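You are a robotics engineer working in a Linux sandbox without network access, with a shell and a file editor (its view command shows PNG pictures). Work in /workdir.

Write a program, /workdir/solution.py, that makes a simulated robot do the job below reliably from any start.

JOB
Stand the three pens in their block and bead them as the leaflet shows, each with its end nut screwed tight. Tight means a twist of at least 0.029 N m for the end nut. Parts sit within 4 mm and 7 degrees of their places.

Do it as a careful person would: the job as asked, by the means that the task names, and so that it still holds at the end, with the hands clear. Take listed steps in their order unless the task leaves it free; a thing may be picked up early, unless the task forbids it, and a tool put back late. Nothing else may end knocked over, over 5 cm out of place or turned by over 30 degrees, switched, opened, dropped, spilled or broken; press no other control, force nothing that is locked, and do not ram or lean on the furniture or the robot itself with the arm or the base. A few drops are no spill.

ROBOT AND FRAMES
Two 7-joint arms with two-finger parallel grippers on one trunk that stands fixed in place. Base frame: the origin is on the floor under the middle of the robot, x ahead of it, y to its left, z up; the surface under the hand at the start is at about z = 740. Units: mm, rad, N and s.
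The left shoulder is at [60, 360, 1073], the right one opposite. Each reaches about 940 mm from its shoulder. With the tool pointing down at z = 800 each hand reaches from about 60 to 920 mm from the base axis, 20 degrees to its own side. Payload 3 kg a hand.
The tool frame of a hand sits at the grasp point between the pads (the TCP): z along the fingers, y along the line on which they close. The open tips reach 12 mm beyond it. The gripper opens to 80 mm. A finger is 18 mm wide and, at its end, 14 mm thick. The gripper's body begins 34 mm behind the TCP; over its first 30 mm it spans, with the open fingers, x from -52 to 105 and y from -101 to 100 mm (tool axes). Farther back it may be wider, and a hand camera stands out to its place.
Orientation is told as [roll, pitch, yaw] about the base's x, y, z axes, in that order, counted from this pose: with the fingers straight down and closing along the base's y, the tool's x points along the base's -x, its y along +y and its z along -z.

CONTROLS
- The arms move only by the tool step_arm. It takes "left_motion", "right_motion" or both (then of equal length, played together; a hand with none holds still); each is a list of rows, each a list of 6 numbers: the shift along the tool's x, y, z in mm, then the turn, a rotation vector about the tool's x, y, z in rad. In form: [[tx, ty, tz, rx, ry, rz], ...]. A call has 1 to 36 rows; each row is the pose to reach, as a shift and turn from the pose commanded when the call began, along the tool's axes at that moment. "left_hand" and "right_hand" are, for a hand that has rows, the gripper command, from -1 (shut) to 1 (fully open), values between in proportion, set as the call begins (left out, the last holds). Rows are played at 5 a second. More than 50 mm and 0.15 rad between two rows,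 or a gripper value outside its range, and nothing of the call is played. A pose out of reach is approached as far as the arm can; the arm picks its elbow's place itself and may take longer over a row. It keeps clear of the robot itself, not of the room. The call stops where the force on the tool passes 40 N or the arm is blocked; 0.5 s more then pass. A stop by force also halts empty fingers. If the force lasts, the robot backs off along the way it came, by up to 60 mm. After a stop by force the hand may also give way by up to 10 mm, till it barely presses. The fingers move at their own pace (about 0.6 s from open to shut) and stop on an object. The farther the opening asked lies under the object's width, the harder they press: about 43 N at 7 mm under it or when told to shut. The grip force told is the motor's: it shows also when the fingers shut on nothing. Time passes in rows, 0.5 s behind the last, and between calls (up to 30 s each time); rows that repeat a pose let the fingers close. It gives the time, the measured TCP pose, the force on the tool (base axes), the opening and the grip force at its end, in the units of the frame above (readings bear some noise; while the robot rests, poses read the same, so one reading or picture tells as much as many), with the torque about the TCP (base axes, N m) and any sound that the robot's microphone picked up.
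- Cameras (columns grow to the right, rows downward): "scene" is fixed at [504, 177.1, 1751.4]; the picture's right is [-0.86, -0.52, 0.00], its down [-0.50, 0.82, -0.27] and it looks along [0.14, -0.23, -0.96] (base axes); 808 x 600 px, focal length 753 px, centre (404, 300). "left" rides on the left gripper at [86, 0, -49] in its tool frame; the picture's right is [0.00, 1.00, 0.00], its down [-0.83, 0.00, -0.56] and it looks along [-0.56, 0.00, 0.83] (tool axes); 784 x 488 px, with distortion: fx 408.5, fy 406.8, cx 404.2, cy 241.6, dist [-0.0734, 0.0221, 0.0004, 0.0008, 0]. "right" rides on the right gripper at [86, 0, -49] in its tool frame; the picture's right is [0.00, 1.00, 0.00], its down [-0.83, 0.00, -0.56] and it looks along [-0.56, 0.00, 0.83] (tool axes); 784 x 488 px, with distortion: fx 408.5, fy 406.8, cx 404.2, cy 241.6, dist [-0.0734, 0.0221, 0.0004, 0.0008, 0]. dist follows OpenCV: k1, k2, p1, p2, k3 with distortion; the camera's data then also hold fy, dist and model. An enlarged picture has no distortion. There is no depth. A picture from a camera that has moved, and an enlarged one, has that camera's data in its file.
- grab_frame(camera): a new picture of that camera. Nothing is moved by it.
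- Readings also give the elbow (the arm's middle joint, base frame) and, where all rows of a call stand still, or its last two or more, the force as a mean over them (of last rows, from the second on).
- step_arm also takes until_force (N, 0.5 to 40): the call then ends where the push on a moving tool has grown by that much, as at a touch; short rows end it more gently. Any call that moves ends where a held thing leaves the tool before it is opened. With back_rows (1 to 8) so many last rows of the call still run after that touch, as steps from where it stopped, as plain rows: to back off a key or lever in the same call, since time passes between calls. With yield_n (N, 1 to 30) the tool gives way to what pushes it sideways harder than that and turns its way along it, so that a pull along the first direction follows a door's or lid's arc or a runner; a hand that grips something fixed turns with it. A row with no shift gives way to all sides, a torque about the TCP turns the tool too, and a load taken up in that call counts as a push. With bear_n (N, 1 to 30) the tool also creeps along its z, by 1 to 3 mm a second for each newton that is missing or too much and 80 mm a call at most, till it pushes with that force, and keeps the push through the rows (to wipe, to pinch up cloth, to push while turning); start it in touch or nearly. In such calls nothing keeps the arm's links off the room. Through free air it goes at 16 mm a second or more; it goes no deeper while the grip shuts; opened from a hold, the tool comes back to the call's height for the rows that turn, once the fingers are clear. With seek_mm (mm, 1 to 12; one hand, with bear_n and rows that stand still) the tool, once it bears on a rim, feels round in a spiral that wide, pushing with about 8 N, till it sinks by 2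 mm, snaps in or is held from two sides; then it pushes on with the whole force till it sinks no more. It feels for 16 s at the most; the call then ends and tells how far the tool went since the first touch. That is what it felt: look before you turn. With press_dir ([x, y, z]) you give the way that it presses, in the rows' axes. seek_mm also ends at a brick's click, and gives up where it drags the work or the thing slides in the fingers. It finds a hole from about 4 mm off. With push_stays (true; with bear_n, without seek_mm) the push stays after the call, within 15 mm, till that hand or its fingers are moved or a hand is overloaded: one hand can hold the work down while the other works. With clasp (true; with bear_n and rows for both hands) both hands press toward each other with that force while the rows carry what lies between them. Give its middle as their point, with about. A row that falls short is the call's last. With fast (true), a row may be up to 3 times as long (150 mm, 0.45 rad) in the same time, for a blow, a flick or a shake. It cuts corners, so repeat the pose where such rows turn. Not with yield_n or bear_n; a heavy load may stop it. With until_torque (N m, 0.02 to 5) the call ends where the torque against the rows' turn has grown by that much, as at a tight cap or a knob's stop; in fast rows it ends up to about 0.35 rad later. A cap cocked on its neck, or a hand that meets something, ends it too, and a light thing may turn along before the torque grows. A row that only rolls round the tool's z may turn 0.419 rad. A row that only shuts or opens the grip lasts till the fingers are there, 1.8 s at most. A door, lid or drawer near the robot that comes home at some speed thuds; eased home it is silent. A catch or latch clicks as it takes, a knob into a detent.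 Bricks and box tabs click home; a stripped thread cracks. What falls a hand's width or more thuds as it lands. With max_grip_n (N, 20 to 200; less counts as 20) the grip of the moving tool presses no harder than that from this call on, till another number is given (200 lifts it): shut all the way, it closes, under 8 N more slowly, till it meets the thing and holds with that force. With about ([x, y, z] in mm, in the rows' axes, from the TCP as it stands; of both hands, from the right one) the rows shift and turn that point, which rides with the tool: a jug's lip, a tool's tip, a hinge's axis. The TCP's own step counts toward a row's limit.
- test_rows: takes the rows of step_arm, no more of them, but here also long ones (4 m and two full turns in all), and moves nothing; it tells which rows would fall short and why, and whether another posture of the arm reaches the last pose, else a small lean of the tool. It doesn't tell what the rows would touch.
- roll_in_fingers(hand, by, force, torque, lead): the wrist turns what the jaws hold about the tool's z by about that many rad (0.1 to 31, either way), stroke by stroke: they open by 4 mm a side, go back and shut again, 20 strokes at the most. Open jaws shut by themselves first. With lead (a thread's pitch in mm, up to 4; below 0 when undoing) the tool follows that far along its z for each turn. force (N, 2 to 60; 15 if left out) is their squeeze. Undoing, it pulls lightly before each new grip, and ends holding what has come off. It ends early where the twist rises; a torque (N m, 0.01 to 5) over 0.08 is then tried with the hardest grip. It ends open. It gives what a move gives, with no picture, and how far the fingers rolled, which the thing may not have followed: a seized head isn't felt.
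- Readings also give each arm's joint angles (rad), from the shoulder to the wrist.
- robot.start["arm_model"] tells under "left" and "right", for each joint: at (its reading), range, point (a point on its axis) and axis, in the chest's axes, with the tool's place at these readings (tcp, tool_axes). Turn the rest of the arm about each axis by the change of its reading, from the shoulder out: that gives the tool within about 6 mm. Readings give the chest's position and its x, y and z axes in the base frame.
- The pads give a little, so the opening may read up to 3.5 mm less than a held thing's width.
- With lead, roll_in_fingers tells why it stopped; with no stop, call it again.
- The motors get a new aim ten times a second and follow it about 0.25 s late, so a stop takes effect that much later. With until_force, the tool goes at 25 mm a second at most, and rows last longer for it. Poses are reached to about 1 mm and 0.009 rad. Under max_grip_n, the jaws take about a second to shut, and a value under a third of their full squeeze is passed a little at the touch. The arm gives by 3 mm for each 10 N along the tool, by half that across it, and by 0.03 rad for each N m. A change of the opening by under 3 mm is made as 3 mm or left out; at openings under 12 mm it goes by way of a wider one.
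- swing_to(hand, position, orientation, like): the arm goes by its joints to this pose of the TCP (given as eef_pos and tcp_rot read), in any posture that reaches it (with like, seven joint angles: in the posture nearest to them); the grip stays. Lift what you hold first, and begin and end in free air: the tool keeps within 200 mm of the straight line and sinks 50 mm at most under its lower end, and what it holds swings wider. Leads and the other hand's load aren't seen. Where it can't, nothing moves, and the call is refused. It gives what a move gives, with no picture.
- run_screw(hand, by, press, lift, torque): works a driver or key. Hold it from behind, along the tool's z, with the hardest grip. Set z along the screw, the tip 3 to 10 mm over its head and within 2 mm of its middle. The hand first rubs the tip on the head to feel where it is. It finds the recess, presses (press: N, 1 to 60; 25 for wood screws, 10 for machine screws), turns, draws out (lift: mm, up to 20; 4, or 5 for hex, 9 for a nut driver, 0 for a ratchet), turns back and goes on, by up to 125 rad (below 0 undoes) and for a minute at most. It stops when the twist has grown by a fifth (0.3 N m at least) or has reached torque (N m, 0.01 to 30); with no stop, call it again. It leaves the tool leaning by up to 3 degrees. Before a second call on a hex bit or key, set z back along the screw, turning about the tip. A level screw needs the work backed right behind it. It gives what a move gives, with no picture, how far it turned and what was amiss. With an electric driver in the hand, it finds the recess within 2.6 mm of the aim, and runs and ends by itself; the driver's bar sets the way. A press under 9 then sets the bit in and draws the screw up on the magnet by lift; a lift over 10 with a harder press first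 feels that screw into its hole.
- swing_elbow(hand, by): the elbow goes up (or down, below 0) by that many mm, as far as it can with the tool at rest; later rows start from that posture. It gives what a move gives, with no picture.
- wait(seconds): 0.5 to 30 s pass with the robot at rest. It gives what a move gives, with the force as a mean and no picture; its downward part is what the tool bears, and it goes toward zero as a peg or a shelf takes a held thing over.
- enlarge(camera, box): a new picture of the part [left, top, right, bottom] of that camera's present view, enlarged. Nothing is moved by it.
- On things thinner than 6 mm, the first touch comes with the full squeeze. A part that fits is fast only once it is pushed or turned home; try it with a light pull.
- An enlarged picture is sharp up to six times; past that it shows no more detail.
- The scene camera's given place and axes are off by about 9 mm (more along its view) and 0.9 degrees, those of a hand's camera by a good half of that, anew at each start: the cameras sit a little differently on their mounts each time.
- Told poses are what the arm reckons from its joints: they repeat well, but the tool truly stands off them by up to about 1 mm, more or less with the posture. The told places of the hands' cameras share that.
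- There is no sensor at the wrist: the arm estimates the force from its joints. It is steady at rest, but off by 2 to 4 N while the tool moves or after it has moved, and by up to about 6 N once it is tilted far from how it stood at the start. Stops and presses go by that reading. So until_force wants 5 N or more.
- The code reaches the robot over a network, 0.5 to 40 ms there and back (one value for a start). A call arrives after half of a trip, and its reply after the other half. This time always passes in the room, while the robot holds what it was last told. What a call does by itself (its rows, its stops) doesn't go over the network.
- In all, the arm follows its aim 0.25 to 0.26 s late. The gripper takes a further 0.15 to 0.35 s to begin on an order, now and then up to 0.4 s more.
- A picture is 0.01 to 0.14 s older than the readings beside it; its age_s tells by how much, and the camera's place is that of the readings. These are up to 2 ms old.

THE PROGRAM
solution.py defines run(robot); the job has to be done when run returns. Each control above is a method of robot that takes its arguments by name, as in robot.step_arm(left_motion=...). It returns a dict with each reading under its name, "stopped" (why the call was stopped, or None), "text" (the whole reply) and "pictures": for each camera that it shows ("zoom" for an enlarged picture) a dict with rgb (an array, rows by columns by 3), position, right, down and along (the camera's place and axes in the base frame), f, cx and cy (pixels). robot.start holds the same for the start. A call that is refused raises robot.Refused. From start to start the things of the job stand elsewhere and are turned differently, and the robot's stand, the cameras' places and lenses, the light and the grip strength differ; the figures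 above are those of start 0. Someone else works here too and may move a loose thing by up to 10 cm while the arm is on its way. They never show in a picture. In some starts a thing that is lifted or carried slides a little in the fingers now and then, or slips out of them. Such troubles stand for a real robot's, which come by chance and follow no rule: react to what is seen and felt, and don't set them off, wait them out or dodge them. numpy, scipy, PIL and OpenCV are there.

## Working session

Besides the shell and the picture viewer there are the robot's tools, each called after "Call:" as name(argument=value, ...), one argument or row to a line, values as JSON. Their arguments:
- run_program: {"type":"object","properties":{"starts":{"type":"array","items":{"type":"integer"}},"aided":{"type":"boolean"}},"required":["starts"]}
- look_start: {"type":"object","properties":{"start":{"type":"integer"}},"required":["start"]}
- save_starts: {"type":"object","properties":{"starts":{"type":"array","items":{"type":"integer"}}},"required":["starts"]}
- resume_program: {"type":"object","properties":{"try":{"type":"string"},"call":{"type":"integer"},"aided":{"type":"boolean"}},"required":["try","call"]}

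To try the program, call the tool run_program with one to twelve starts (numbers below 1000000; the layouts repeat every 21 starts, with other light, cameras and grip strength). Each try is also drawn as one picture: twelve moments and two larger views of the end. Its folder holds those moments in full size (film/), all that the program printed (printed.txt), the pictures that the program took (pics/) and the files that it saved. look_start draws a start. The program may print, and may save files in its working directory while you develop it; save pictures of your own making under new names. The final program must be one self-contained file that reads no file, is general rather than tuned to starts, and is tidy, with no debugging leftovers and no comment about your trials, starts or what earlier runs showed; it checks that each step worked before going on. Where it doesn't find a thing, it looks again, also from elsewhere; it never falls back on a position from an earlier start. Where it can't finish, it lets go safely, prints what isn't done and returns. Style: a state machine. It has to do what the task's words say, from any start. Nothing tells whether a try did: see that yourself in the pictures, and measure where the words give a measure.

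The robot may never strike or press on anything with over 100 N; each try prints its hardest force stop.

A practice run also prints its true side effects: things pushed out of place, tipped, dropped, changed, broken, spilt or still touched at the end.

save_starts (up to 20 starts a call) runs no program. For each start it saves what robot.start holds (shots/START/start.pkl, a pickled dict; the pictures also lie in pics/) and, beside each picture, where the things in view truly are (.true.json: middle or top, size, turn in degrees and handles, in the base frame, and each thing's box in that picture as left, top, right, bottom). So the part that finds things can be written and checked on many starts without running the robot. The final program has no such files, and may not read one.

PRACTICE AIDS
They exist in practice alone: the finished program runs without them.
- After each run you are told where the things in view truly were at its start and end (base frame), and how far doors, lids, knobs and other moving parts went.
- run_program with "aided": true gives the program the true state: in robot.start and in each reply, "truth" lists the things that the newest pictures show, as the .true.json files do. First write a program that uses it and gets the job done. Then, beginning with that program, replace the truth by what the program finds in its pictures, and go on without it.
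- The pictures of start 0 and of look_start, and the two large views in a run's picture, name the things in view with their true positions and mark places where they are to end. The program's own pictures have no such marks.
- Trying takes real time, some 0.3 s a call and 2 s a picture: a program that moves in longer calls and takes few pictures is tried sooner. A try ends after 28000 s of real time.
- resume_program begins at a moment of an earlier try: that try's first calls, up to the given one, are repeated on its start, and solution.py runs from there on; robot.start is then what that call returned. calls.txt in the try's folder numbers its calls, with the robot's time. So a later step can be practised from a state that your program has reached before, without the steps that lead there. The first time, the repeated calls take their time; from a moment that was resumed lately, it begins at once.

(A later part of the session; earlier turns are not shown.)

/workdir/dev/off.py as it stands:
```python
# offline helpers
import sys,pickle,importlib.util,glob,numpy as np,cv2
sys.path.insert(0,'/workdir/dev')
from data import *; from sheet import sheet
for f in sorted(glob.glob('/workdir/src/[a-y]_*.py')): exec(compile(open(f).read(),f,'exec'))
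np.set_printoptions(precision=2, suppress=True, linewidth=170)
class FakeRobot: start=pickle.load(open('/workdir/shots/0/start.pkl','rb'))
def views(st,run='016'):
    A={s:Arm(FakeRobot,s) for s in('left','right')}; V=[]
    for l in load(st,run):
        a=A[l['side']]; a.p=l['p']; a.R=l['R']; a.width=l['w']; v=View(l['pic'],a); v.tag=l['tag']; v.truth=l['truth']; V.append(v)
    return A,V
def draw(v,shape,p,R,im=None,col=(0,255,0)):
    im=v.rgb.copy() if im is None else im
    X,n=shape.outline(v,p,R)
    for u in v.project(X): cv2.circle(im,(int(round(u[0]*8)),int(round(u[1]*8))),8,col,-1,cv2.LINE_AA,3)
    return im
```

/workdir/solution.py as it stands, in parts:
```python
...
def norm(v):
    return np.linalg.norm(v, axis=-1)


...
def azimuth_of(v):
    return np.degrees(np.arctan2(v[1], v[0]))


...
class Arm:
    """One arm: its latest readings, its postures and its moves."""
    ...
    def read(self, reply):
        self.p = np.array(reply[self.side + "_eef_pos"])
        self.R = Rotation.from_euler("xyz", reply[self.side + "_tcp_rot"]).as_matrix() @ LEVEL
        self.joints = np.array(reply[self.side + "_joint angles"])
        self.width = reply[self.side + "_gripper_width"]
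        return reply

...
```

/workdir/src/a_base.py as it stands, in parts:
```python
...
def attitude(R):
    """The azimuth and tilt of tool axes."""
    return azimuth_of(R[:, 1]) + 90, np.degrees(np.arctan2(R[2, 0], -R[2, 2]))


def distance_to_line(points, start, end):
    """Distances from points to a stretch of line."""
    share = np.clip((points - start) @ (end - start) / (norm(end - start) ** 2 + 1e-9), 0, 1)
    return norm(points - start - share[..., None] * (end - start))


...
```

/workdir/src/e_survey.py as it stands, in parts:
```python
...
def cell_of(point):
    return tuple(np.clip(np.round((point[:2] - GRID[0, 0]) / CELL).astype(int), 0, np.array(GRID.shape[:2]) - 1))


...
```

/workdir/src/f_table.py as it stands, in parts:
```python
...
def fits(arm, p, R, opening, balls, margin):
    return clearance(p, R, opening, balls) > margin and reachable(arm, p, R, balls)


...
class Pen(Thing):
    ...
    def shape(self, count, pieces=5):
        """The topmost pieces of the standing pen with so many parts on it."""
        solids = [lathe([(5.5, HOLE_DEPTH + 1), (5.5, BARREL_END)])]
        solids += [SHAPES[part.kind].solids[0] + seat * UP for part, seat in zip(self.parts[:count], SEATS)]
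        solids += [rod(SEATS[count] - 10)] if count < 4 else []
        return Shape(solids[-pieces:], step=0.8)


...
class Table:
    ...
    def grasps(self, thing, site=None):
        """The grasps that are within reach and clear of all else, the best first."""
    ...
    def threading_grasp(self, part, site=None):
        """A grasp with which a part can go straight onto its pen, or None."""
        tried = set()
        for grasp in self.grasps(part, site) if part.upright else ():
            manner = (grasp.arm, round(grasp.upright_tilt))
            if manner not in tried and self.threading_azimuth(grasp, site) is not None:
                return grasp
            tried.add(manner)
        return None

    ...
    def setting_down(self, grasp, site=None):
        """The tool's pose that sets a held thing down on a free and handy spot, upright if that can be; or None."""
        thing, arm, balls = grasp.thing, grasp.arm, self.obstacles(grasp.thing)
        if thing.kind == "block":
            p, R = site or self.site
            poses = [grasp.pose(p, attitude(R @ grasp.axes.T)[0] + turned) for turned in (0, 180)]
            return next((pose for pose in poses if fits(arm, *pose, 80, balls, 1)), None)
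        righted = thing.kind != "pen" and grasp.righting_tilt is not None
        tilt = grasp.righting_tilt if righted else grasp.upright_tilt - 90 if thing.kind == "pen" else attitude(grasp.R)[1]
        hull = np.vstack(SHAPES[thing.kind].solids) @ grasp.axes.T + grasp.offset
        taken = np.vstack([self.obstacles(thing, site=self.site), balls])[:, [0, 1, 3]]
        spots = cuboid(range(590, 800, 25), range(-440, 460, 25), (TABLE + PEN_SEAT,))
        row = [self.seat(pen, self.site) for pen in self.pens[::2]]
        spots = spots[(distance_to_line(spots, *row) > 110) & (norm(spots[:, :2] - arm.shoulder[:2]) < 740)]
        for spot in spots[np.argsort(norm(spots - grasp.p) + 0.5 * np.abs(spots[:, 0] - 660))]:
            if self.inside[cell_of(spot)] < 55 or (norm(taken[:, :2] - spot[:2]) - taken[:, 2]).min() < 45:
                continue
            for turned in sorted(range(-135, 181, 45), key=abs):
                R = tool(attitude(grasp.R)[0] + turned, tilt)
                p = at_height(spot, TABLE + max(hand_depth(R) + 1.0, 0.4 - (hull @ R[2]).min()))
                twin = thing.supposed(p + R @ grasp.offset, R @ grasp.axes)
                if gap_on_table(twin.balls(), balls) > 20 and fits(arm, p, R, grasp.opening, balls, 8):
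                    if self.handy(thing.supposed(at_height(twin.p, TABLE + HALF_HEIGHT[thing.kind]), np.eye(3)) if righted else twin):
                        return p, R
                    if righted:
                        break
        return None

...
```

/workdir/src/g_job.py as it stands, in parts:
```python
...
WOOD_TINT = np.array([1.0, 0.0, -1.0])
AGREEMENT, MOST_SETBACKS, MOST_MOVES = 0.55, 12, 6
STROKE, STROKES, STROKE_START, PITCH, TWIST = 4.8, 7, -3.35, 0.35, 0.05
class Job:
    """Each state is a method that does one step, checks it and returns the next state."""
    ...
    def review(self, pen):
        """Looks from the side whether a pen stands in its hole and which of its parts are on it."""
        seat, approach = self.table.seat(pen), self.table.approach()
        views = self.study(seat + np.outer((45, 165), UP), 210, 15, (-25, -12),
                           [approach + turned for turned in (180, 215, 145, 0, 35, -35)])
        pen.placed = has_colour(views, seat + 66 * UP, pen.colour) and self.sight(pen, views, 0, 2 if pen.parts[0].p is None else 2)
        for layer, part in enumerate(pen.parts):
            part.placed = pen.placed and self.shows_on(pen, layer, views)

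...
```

```bash
cd /workdir; python3 - <<'EOF'
s=open('src/f_table.py').read()
s=s.replace("range(590, 800, 25), range(-440, 460, 25)","range(585, 820, 20), range(-440, 460, 20)")
s=s.replace("distance_to_line(spots, *row) > 110","distance_to_line(spots, *row) > 80")
s=s.replace("self.inside[cell_of(spot)] < 55 or (norm(taken[:, :2] - spot[:2]) - taken[:, 2]).min() < 45","self.inside[cell_of(spot)] < 42 or (norm(taken[:, :2] - spot[:2]) - taken[:, 2]).min() < 38")
s=s.replace("sorted(range(-135, 181, 45), key=abs)","sorted(range(-150, 181, 30), key=abs)")
s=s.replace("fits(arm, p, R, grasp.opening, balls, 8)","fits(arm, p, R, grasp.opening, balls, 5)")
s=s.replace('''        tried = set()
        for grasp in self.grasps(thing):
            manner = (grasp.arm, attitude(grasp.R)[1].round(), grasp.righting_tilt is None)
            if (manner not in tried or thing.kind == "block") and self.setting_down(grasp, site) is not None:
''','''        tried = set()
        for grasp in self.grasps(thing):
            manner = (grasp.righting_tilt is not None, grasp.arm, attitude(grasp.R)[1].round())
            if not manner[0] and thing.moves and any(righting for righting, _, _ in tried):
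                continue
            if (manner not in tried or thing.kind == "block") and self.setting_down(grasp, site) is not None:
''')
open('src/f_table.py','w').write(s)
EOF
python3 dev/plan_test.py 13 0 10 20
cat > dev/z_dev.py <<'EOF'


# ======================= development harness (not part of the final program)
import pickle as _pk, time as _time, traceback as _tb
np.set_printoptions(precision=1, suppress=True, linewidth=200)
_LOG = open('dev_log.txt', 'w'); _S = dict(t=0.0, n=0, truth={}, pics=[])
def _log(*a):
    print(f"[{_S['n']} {_S['t']:.0f}s]", *a, file=_LOG); _LOG.flush()
class _Robot:
    def __init__(s, r): s.r = r; s.start = r.start; s.Refused = r.Refused
    def __getattr__(s, k):
        f = getattr(s.r, k)
        def call(**kw):
            _S['n'] += 1
            r = f(**kw); _S['t'] = r.get('time', _S['t'])
            if r.get('stopped'): _log('  STOP', k, str(r['stopped'])[:150])
            for l in r['text'].split('\n'):
                if 'sound' in l.lower() or 'heard' in l.lower(): _log('  SOUND', l[:150])
            if k == 'roll_in_fingers': _log('  roll', r.get('fingers rolled'), r.get('strokes'), np.array(r['right_eef_pos']))
            if r.get('truth'): _S['truth'] = r['truth']
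            return r
        return call
def _near(p):
    T = _S['truth']
    if not T: return ''
    t = min(T, key=lambda t: norm(np.subtract(t['centre'], p)))
    return f"| {t['name']} err {p - t['centre']} tilt {t['tilt']}"
_locate, _recognise, _fit, _look = locate, recognise, fit, Arm.look
def locate(shape, views, p, *a):
    q, R, g = _locate(shape, views, p, *a); m = q + R @ shape.middle
    _log('  locate', len(views), m, 'moved', q - p, 'axis', (R[:, 2] * 100), 'agree %.2f' % g, _near(m)); return q, R, g
def recognise(kind, views, p):
    q, R, g = _recognise(kind, views, p)
    _log('  recognise', kind, q, 'moved', q - p, 'axis', R[:, 2] * 100, 'agree %.2f' % g, _near(q)); return q, R, g
def fit(shape, views, p, R, *a, **k):
    q, Q, g = _fit(shape, views, p, R, *a, **k)
    if shape in (SHAPES['block'], SHAPES['board']): _log('  fit', len(views), q, 'moved', q - p, 'az %.1f share %.2f' % (azimuth_of(Q[:, 0]), g), views[0].arm.mount * [1, 1, 1, 1e3, 1e3, 1e3, 1e3] if k else '')
    return q, Q, g
def _look2(self, *a):
    v = _look(self, *a); _S['pics'].append(dict(n=_S['n'], side=self.side, p=v.p, R=v.R, told=v.told, f=v.told_f, centre=v.centre, opening=v.opening, mount=self.mount.copy(), gains=self.gains.copy())); return v
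Arm.look = _look2
def _wrap(name):
    f = getattr(Job, name)
    def g(self):
        t0 = _time.process_time(); gr = self.grasp
        _log(name, f"{gr.thing} {gr.arm.side} {gr.p} {np.array(attitude(gr.R))} off {gr.offset}" if name in ('fetch', 'thread', 'insert', 'set_down') else '')
        try: return f(self)
        except (Setback, self.robot.Refused) as e: _log('SETBACK', str(e)[:200]); raise
        finally:
            if _time.process_time() - t0 > 8: _log('  cpu %.0f' % (_time.process_time() - t0))
            _pk.dump(_S['pics'], open('pics.pkl', 'wb'))
            if name == 'find_parts':
                T = self.table
                _pk.dump(dict(things=[(t.p, t.R, t.placed) for t in [T.block, T.board, T.cradle] + T.pens + T.parts], inside=T.inside, leaflet=T.leaflet), open('table%d.pkl' % self.setbacks, 'wb'))
    g.__name__ = name; setattr(Job, name, g)
for _n in 'survey find_fixtures calibrate find_pens find_parts choose fetch set_down insert thread hold_pen tighten check_all recover finish'.split(): _wrap(_n)
def run(robot):
    try: Job(_Robot(robot)).run()
    except Exception: _log(_tb.format_exc()); print(_tb.format_exc()[-600:])
EOF
cat > build.sh <<'EOF'
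#!/bin/bash
cd /workdir
if [ "$1" = final ]; then cat src/*.py > solution.py; else cat src/*.py dev/z_dev.py > solution.py; fi
python3 -m py_compile solution.py && wc -l solution.py
EOF
chmod +x build.sh; sed -i 's/self.sight(pen, views, 0, 2 if pen.parts\[0\].p is None else 2)/self.sight(pen, views, 0, 2)/; s/MOST_SETBACKS, MOST_MOVES = 0.55, 12, 6/MOST_SETBACKS, MOST_MOVES = 0.55, 2, 6/' src/g_job.py; ./build.sh
```

```text
13 mv white di r t0>0 r0 BLOCK->[ 672. -106.]/8 mv green ro r t24>24 r73 mv green ro r t-10>45 r18 l-12 l l-12 r r r l24 l-24 r-12 r-12 r r r r r 24s
0 mv steel nu r t45>-25 r20 BLOCK->[624.  86.]/8 l-12 l-12 l-12 r r r34 r r-12 r r r r r r r 17s
10 mv white ro r t20>-20 r0 mv red diam l t0>0 r0 mv steel nu r t-12>-12 r90 mv steel nu r t-25>45 r20 BLOCK->[612.  62.]/0 l-12 l-12 l-12 r r r l r l-12 l-12 l r r r r 22s
20 mv pink dia r t24>24 r52 mv pink dia r t-10>42 r0 BLOCK->[624. 110.]/8 l-6 l-6 l-6 r r-12 r r-12 r l-12 r r-12 r r r r 18s
1566 solution.py
```

```bash
cd /workdir && ls -la . src dev && cat build.sh && wc -l src/*.py && cat src/a_base.py src/b_arm.py
```

```text
.:
total 124
drwxr-xr-x 10 agent agent  4096 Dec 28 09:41 .
drwxr-xr-x 22 root  root   4096 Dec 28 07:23 ..
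drwxr-xr-x  2 agent agent  4096 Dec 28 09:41 __pycache__
-rwxr-xr-x  1 agent agent   182 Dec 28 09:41 build.sh
drwxr-xr-x  2 agent agent  4096 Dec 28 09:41 dev
drwxr-xr-x  2 agent agent  4096 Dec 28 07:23 pics
drwxr-xr-x 25 agent agent  4096 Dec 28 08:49 runs
drwxr-xr-x 42 agent agent  4096 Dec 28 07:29 shots
-rw-r--r--  1 agent agent 80268 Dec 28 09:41 solution.py
drwxr-xr-x  2 agent agent  4096 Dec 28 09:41 src
drwxr-xr-x  3 agent agent  4096 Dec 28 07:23 start0
drwxr-xr-x  2 agent agent  4096 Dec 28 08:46 view

dev:
total 180
drwxr-xr-x  2 agent agent  4096 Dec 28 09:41 .
drwxr-xr-x 10 agent agent  4096 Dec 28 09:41 ..
-rw-r--r--  1 agent agent   409 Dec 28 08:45 data.py
-rw-r--r--  1 agent agent  1405 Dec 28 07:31 e1.py
-rw-r--r--  1 agent agent  2503 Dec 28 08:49 e10.py
-rw-r--r--  1 agent agent  1265 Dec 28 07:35 e2.py
-rw-r--r--  1 agent agent  2515 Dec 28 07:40 e3.py
-rw-r--r--  1 agent agent   734 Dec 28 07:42 e4.py
-rw-r--r--  1 agent agent  1574 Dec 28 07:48 e5.py
-rw-r--r--  1 agent agent  1409 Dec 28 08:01 e6.py
-rw-r--r--  1 agent agent  1377 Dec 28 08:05 e7.py
-rw-r--r--  1 agent agent  1137 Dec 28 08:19 e8.py
-rw-r--r--  1 agent agent  3392 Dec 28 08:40 e9.py
-rw-r--r--  1 agent agent  1511 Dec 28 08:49 e9head.py
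-rw-r--r--  1 agent agent  4081 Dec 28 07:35 kin.py
-rw-r--r--  1 agent agent  7300 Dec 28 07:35 l.py
-rw-r--r--  1 agent agent 58385 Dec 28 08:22 layouts.pkl
-rw-r--r--  1 agent agent  3719 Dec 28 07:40 lib0.py
-rw-r--r--  1 agent agent  1613 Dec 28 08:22 maps.py
-rw-r--r--  1 agent agent  1329 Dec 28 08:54 mounts.pkl
-rw-r--r--  1 agent agent  1523 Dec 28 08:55 mounts2.pkl
-rw-r--r--  1 agent agent   875 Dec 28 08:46 off.py
-rw-r--r--  1 agent agent  2684 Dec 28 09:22 plan_test.py
-rw-r--r--  1 agent agent   852 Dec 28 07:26 sheet.py
-rw-r--r--  1 agent agent   825 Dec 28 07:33 show.py
-rw-r--r--  1 agent agent  1676 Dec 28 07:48 st2.py
-rw-r--r--  1 agent agent  4383 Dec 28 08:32 v0.py
-rw-r--r--  1 agent agent  2635 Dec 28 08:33 v1.py
-rw-r--r--  1 agent agent  3429 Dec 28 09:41 z_dev.py

src:
total 100
drwxr-xr-x  2 agent agent  4096 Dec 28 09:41 .
drwxr-xr-x 10 agent agent  4096 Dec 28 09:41 ..
-rw-r--r--  1 agent agent  2269 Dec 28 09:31 a_base.py
-rw-r--r--  1 agent agent 10207 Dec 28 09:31 b_arm.py
-rw-r--r--  1 agent agent  8420 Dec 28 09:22 c_view.py
-rw-r--r--  1 agent agent  4754 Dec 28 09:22 d_shapes.py
-rw-r--r--  1 agent agent  5161 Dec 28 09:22 e_survey.py
-rw-r--r--  1 agent agent 19900 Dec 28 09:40 f_table.py
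-rw-r--r--  1 agent agent 26128 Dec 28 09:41 g_job.py
#!/bin/bash
cd /workdir
if [ "$1" = final ]; then cat src/*.py > solution.py; else cat src/*.py dev/z_dev.py > solution.py; fi
python3 -m py_compile solution.py && wc -l solution.py
   80 src/a_base.py
  191 src/b_arm.py
  170 src/c_view.py
   91 src/d_shapes.py
  101 src/e_survey.py
  377 src/f_table.py
  497 src/g_job.py
 1507 total
"""Stands three pens in their block, beads them as the leaflet shows and screws their end nuts tight.

Lengths are in mm in the robot's base frame. Azimuths and tilts are in degrees, other angles in rad.
"""
import copy
import itertools

import cv2
import numpy as np
from scipy.spatial.transform import Rotation

UP = np.array([0.0, 0.0, 1.0])
TABLE = 740.0


class Setback(Exception):
    """A step did not work out; the state machine looks again and retries."""


# ---------------------------------------------------------------------------------------------- geometry

def norm(v):
    return np.linalg.norm(v, axis=-1)


def unit(v):
    return v / norm(v)[..., None]


def turn(vector):
    """Rotation matrix of a rotation vector."""
    return cv2.Rodrigues(np.asarray(vector, float))[0]


def turn_between(first, second):
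    """Rotation vector from one orientation to another, in the axes of the first."""
    return Rotation.from_matrix(first.T @ second).as_rotvec()


def heading(azimuth):
    return np.array([np.cos(np.radians(azimuth)), np.sin(np.radians(azimuth)), 0.0])


def azimuth_of(v):
    return np.degrees(np.arctan2(v[1], v[0]))


def wrapped(degrees):
    return (degrees + 180) % 360 - 180


def at_height(point, z):
    return np.array([point[0], point[1], z])


def tool(azimuth, tilt=0.0):
    """Tool axes with the camera's side toward the azimuth and the fingers leaning that way by the tilt."""
    return turn(UP * np.radians(azimuth)) @ turn([0, -np.radians(tilt), 0]) @ np.diag([1.0, -1.0, -1.0])


def attitude(R):
    """The azimuth and tilt of tool axes."""
    return azimuth_of(R[:, 1]) + 90, np.degrees(np.arctan2(R[2, 0], -R[2, 2]))


def distance_to_line(points, start, end):
    """Distances from points to a stretch of line."""
    share = np.clip((points - start) @ (end - start) / (norm(end - start) ** 2 + 1e-9), 0, 1)
    return norm(points - start - share[..., None] * (end - start))


def spin(axis, angles):
    """Stack of rotation matrices about the y (1) or z (2) axis."""
    i, j = (axis + 1) % 3, (axis + 2) % 3
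    out = np.zeros((len(angles), 3, 3))
    out[:, axis, axis] = 1
    out[:, i, i] = out[:, j, j] = np.cos(angles)
    out[:, j, i], out[:, i, j] = np.sin(angles), -np.sin(angles)
    return out


# -------------------------------------------------------------------------------------------------- arms

LEVEL = tool(180)                                   # the orientation that reads as [0, 0, 0]
UPPER_ARM = np.array([82.5, 0.0, 316.0])            # link vectors: shoulder to elbow, elbow to wrist, wrist to TCP
FOREARM = np.array([-82.5, 0.0, 384.0])
WRIST_TO_TCP = np.array([-88.0, 0.0, 207.0])
CAMERA_PLACE = np.array([86.0, 0.0, -49.0])         # nominal camera mount in the tool frame
CAMERA_AXES = unit(np.array([[0, 1, 0], [-0.827, 0, -0.562], [-0.562, 0, 0.827]])).T
MOUNT_SPREAD = np.array([6, 6, 10, 0.015, 0.015, 0.015, 0.005])
SAFE_Z, SWING_Z = 935.0, 1020.0                     # TCP heights for straight moves and for swings over the pens


class Arm:
    """One arm: its latest readings, its postures and its moves."""

    def __init__(self, robot, side):
        model = robot.start["arm_model"][side]
        self.robot, self.side = robot, side
        self.sign = 1 if side == "left" else -1
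        self.limits = np.array(model["range"])
        self.shoulder = np.add(robot.start["chest position"], model["point"][0])
        self.mount = np.zeros(7)                    # true camera against the told one: shift, turn and focal length
        self.gains = np.ones(3)                     # its camera's colour balance
        self.calibrated = False
        self.load = None                            # the Grasp with which it carries something
        self.read(robot.start)

    def read(self, reply):
        self.p = np.array(reply[self.side + "_eef_pos"])
        self.R = Rotation.from_euler("xyz", reply[self.side + "_tcp_rot"]).as_matrix() @ LEVEL
        self.joints = np.array(reply[self.side + "_joint angles"])
        self.width = reply[self.side + "_gripper_width"]
        return reply

    def postures(self, p, R):
        """All postures for a tool pose: rows of seven joint angles, the elbow and the wrist."""
        q7 = np.linspace(*self.limits[6], 160)
        r6 = R @ spin(2, self.sign * q7)
        wrist = p - r6 @ WRIST_TO_TCP
        span = wrist - self.shoulder
        upper, fore = norm(UPPER_ARM), norm(FOREARM)
        cosine = (norm(span) ** 2 - upper ** 2 - fore ** 2) / (2 * upper * fore)
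        q4 = np.arccos(UPPER_ARM @ FOREARM / upper / fore) + np.arccos(np.clip(cosine, -1, 1))
        span4 = spin(1, -q4) @ UPPER_ARM + FOREARM
        span6 = np.einsum("nji,nj->ni", r6, span)
        ratio = span4[:, 2] / np.hypot(span6[:, 0], span6[:, 2])
        solvable = (np.abs(cosine) < 1) & (np.abs(ratio) < 1)
        found = []
        for flip in (1, -1):
            q6 = np.arctan2(-span6[:, 0], span6[:, 2]) + flip * np.arccos(np.clip(ratio, -1, 1))
            q6 = (q6 + np.pi / 2) % (2 * np.pi) - np.pi / 2
            span5 = np.einsum("nij,nj->ni", spin(1, q6), span6)
            q5 = np.arctan2(-span5[:, 1] * span4[:, 0], span5[:, 0] * span4[:, 0])
            r3 = r6 @ spin(1, -q6) @ spin(2, -q5) @ spin(1, -q4)
            for lean in (1, -1):
                q1 = np.arctan2(lean * r3[:, 1, 2], lean * r3[:, 0, 2])
                q2 = lean * np.arccos(np.clip(r3[:, 2, 2], -1, 1))
                q3 = np.arctan2(lean * r3[:, 2, 1], -lean * r3[:, 2, 0])
                mirror = -self.sign
                found.append(np.c_[mirror * q1, q2, mirror * q3, q4, mirror * q5, q6, q7,
                                   self.shoulder + r3 @ UPPER_ARM, wrist][solvable])
        return np.vstack(found)

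    def posture(self, p, R, near=None):
        """The easiest posture for a tool pose (or the one nearest to a given one) and its strain, or None."""
        rows = self.postures(p, R)
        room = np.minimum(rows[:, :7] - self.limits[:, 0], self.limits[:, 1] - rows[:, :7])
        room[:, 3] = np.minimum(room[:, 3], rows[:, 3] - 0.56)
        usable = (room.min(axis=1) > 0.08) & (rows[:, 9] > self.shoulder[2] - 30)
        if not usable.any():
            return None, np.inf
        rows, room = rows[usable], room[usable]
        strain = rows[:, 2] ** 2 + 0.3 * rows[:, 4] ** 2 + (0.1 / room).sum(axis=1)
        best = np.argmin(strain if near is None else norm(rows[:, :7] - near[:7]))
        return rows[best], strain[best]

    def play(self, rows, opening=None, **options):
        options[self.side + "_motion"] = np.asarray(rows, float).tolist()
        if opening is not None:
            options[self.side + "_hand"] = float(np.clip(opening / 40 - 1, -1, 1))
        return self.read(self.robot.step_arm(**options))["stopped"]

    def move(self, p, R=None, pace=40.0, rest=0, **options):
        """Straight move to a pose, at so many mm a row. Returns why it was stopped, or None."""
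        while True:
            way = np.r_[self.R.T @ (p - self.p), np.zeros(3) if R is None else turn_between(self.R, R)]
            count = int(max(norm(way[:3]) / pace, norm(way[3:]) / 0.14)) + 1
            shares = np.r_[np.arange(1, count + 1) / count, np.ones(rest)]
            stopped = self.play(np.outer(shares[:36], way), **options)
            if stopped or len(shares) <= 36:
                return stopped

    def go(self, p, R=None, **options):
        """A move through free air, which has to arrive."""
        stopped = self.move(p, R, **options)
        if stopped or norm(self.p - p) > 4 or (R is not None and norm(turn_between(self.R, R)) > 0.04):
            raise Setback(f"the {self.side} arm did not get to {np.round(p)}: {stopped or 'it fell short'}")

    def settle(self, p):
        """Takes out what is left of the position error."""
        for _ in range(3):
            if norm(self.p - p) > 0.3:
                self.go(p, rest=1)

    def grip(self, opening, **options):
        if abs(self.width - opening) > 3:
            self.play(np.zeros((2, 6)), opening, **options)

    def roll(self, angle):
        """Turns the tool about its own z."""
        count = int(abs(angle) / 0.41) + 1
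        if self.play(np.outer(np.arange(1, count + 1) / count, [0, 0, 0, 0, 0, angle])):
            raise Setback(f"the {self.side} wrist was stopped in its turn")

    def aloft(self, p, R):
        """A position within reach at swinging height, over p or nearer to the shoulder."""
        for back in range(0, 200, 15):
            high = at_height(p - back * heading(azimuth_of(p - self.shoulder)), max(p[2], SWING_Z))
            if self.posture(high, R)[0] is not None:
                return high
        return at_height(p, max(p[2], SWING_Z))

    def rise(self):
        if self.p[2] < SAFE_Z - 2:
            self.go(at_height(self.p, SAFE_Z))

    def travel(self, p, R):
        """Goes up, swings by the joints and comes down on a pose."""
        goal, high = self.posture(p, R)[0], self.aloft(p, R)
        if goal is None:
            raise Setback(f"the {self.side} arm can't reach {np.round(p)}")
        self.rise()
        if np.abs(goal[:7] - self.joints).max() > 0.7:
            if self.p[2] < SWING_Z - 5:
                self.go(self.aloft(self.p, self.R))
            angles = Rotation.from_matrix(R @ LEVEL.T).as_euler("xyz")
            reply = self.read(self.robot.swing_to(hand=self.side, position=high.tolist(), orientation=angles.tolist(),
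                                                  like=goal[:7].tolist()))
            if reply["stopped"] or norm(self.p - high) > 5:
                raise Setback(f"the {self.side} arm did not swing to {np.round(high)}: {reply['stopped']}")
        if p[2] < SAFE_Z and norm(self.p[:2] - p[:2]) + 100 * norm(turn_between(self.R, R)) > 6:
            self.go(at_height(p, SAFE_Z), R)
        self.go(p, R, rest=1)

    def course(self, p, R):
        """A function from 0 ... 1 to the poses of a straight move that turns the way the wrist has room for."""
        start, (azimuth, tilt), (last_azimuth, last_tilt) = self.p, attitude(self.R), attitude(R)
        goal = self.posture(p, R)[0]
        about = azimuth_of(p - self.shoulder) - azimuth_of(start - self.shoulder)
        about += 0 if goal is None else self.sign * np.degrees(goal[6] - self.joints[6])
        about += wrapped(last_azimuth - azimuth - about)
        return about, lambda share: (start + share * (p - start),
                                     tool(azimuth + share * about, tilt + share * (last_tilt - tilt)))

    def park(self):
        home = np.array([480.0, self.sign * 480.0, 1050.0])
        if norm(self.p - home) > 20:
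            self.travel(home, LEVEL)

    def aim(self, target, R, distance):
        """TCP position from which the camera looks straight at a target."""
        return target - R @ (CAMERA_PLACE + distance * CAMERA_AXES[:, 2])

    def look(self, points=None, margin=12.0):
        """An undistorted picture: the whole view, or enlarged around some points."""
        size = np.array(self.robot.start["pictures"][self.side]["rgb"].shape[1::-1])
        low, high = np.zeros(2), size
        if points is not None:
            lens = self.robot.start["pictures"][self.side]
            seen = (np.atleast_2d(points) - self.p - self.R @ (CAMERA_PLACE + CAMERA_AXES @ self.mount[:3]))
            seen = seen @ self.R @ CAMERA_AXES @ turn(self.mount[3:6])
            depth = np.maximum(seen[:, 2:], 20)
            slope = seen[:, :2] / depth
            slope *= 1 + lens["dist"][0] * np.minimum(norm(slope)[:, None], 1.2) ** 2
            corners = np.r_[slope - margin / depth, slope + margin / depth] * lens["f"] + [lens["cx"], lens["cy"]]
            half = size / 2 * np.clip((np.ptp(corners, axis=0) / size).max(), 1 / 6, 1)
            middle = np.clip((corners.min(axis=0) + corners.max(axis=0)) / 2, half, size - half)
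            low, high = middle - half, middle + half
        reply = self.robot.enlarge(camera=self.side, box=[int(v) for v in (*low, *high)])
        return View(reply["pictures"]["zoom"], self)


    def stereo(self, p, R, baseline, points, margin=12.0):
        """Two pictures of some points, from both sides of a pose."""
        views = []
        for side in (-1, 1):
            if norm(self.p - p - side * baseline * R[:, 1]) > 3:
                self.go(p + side * baseline * R[:, 1], R, rest=1)
            views.append(self.look(points, margin))
        return views
```

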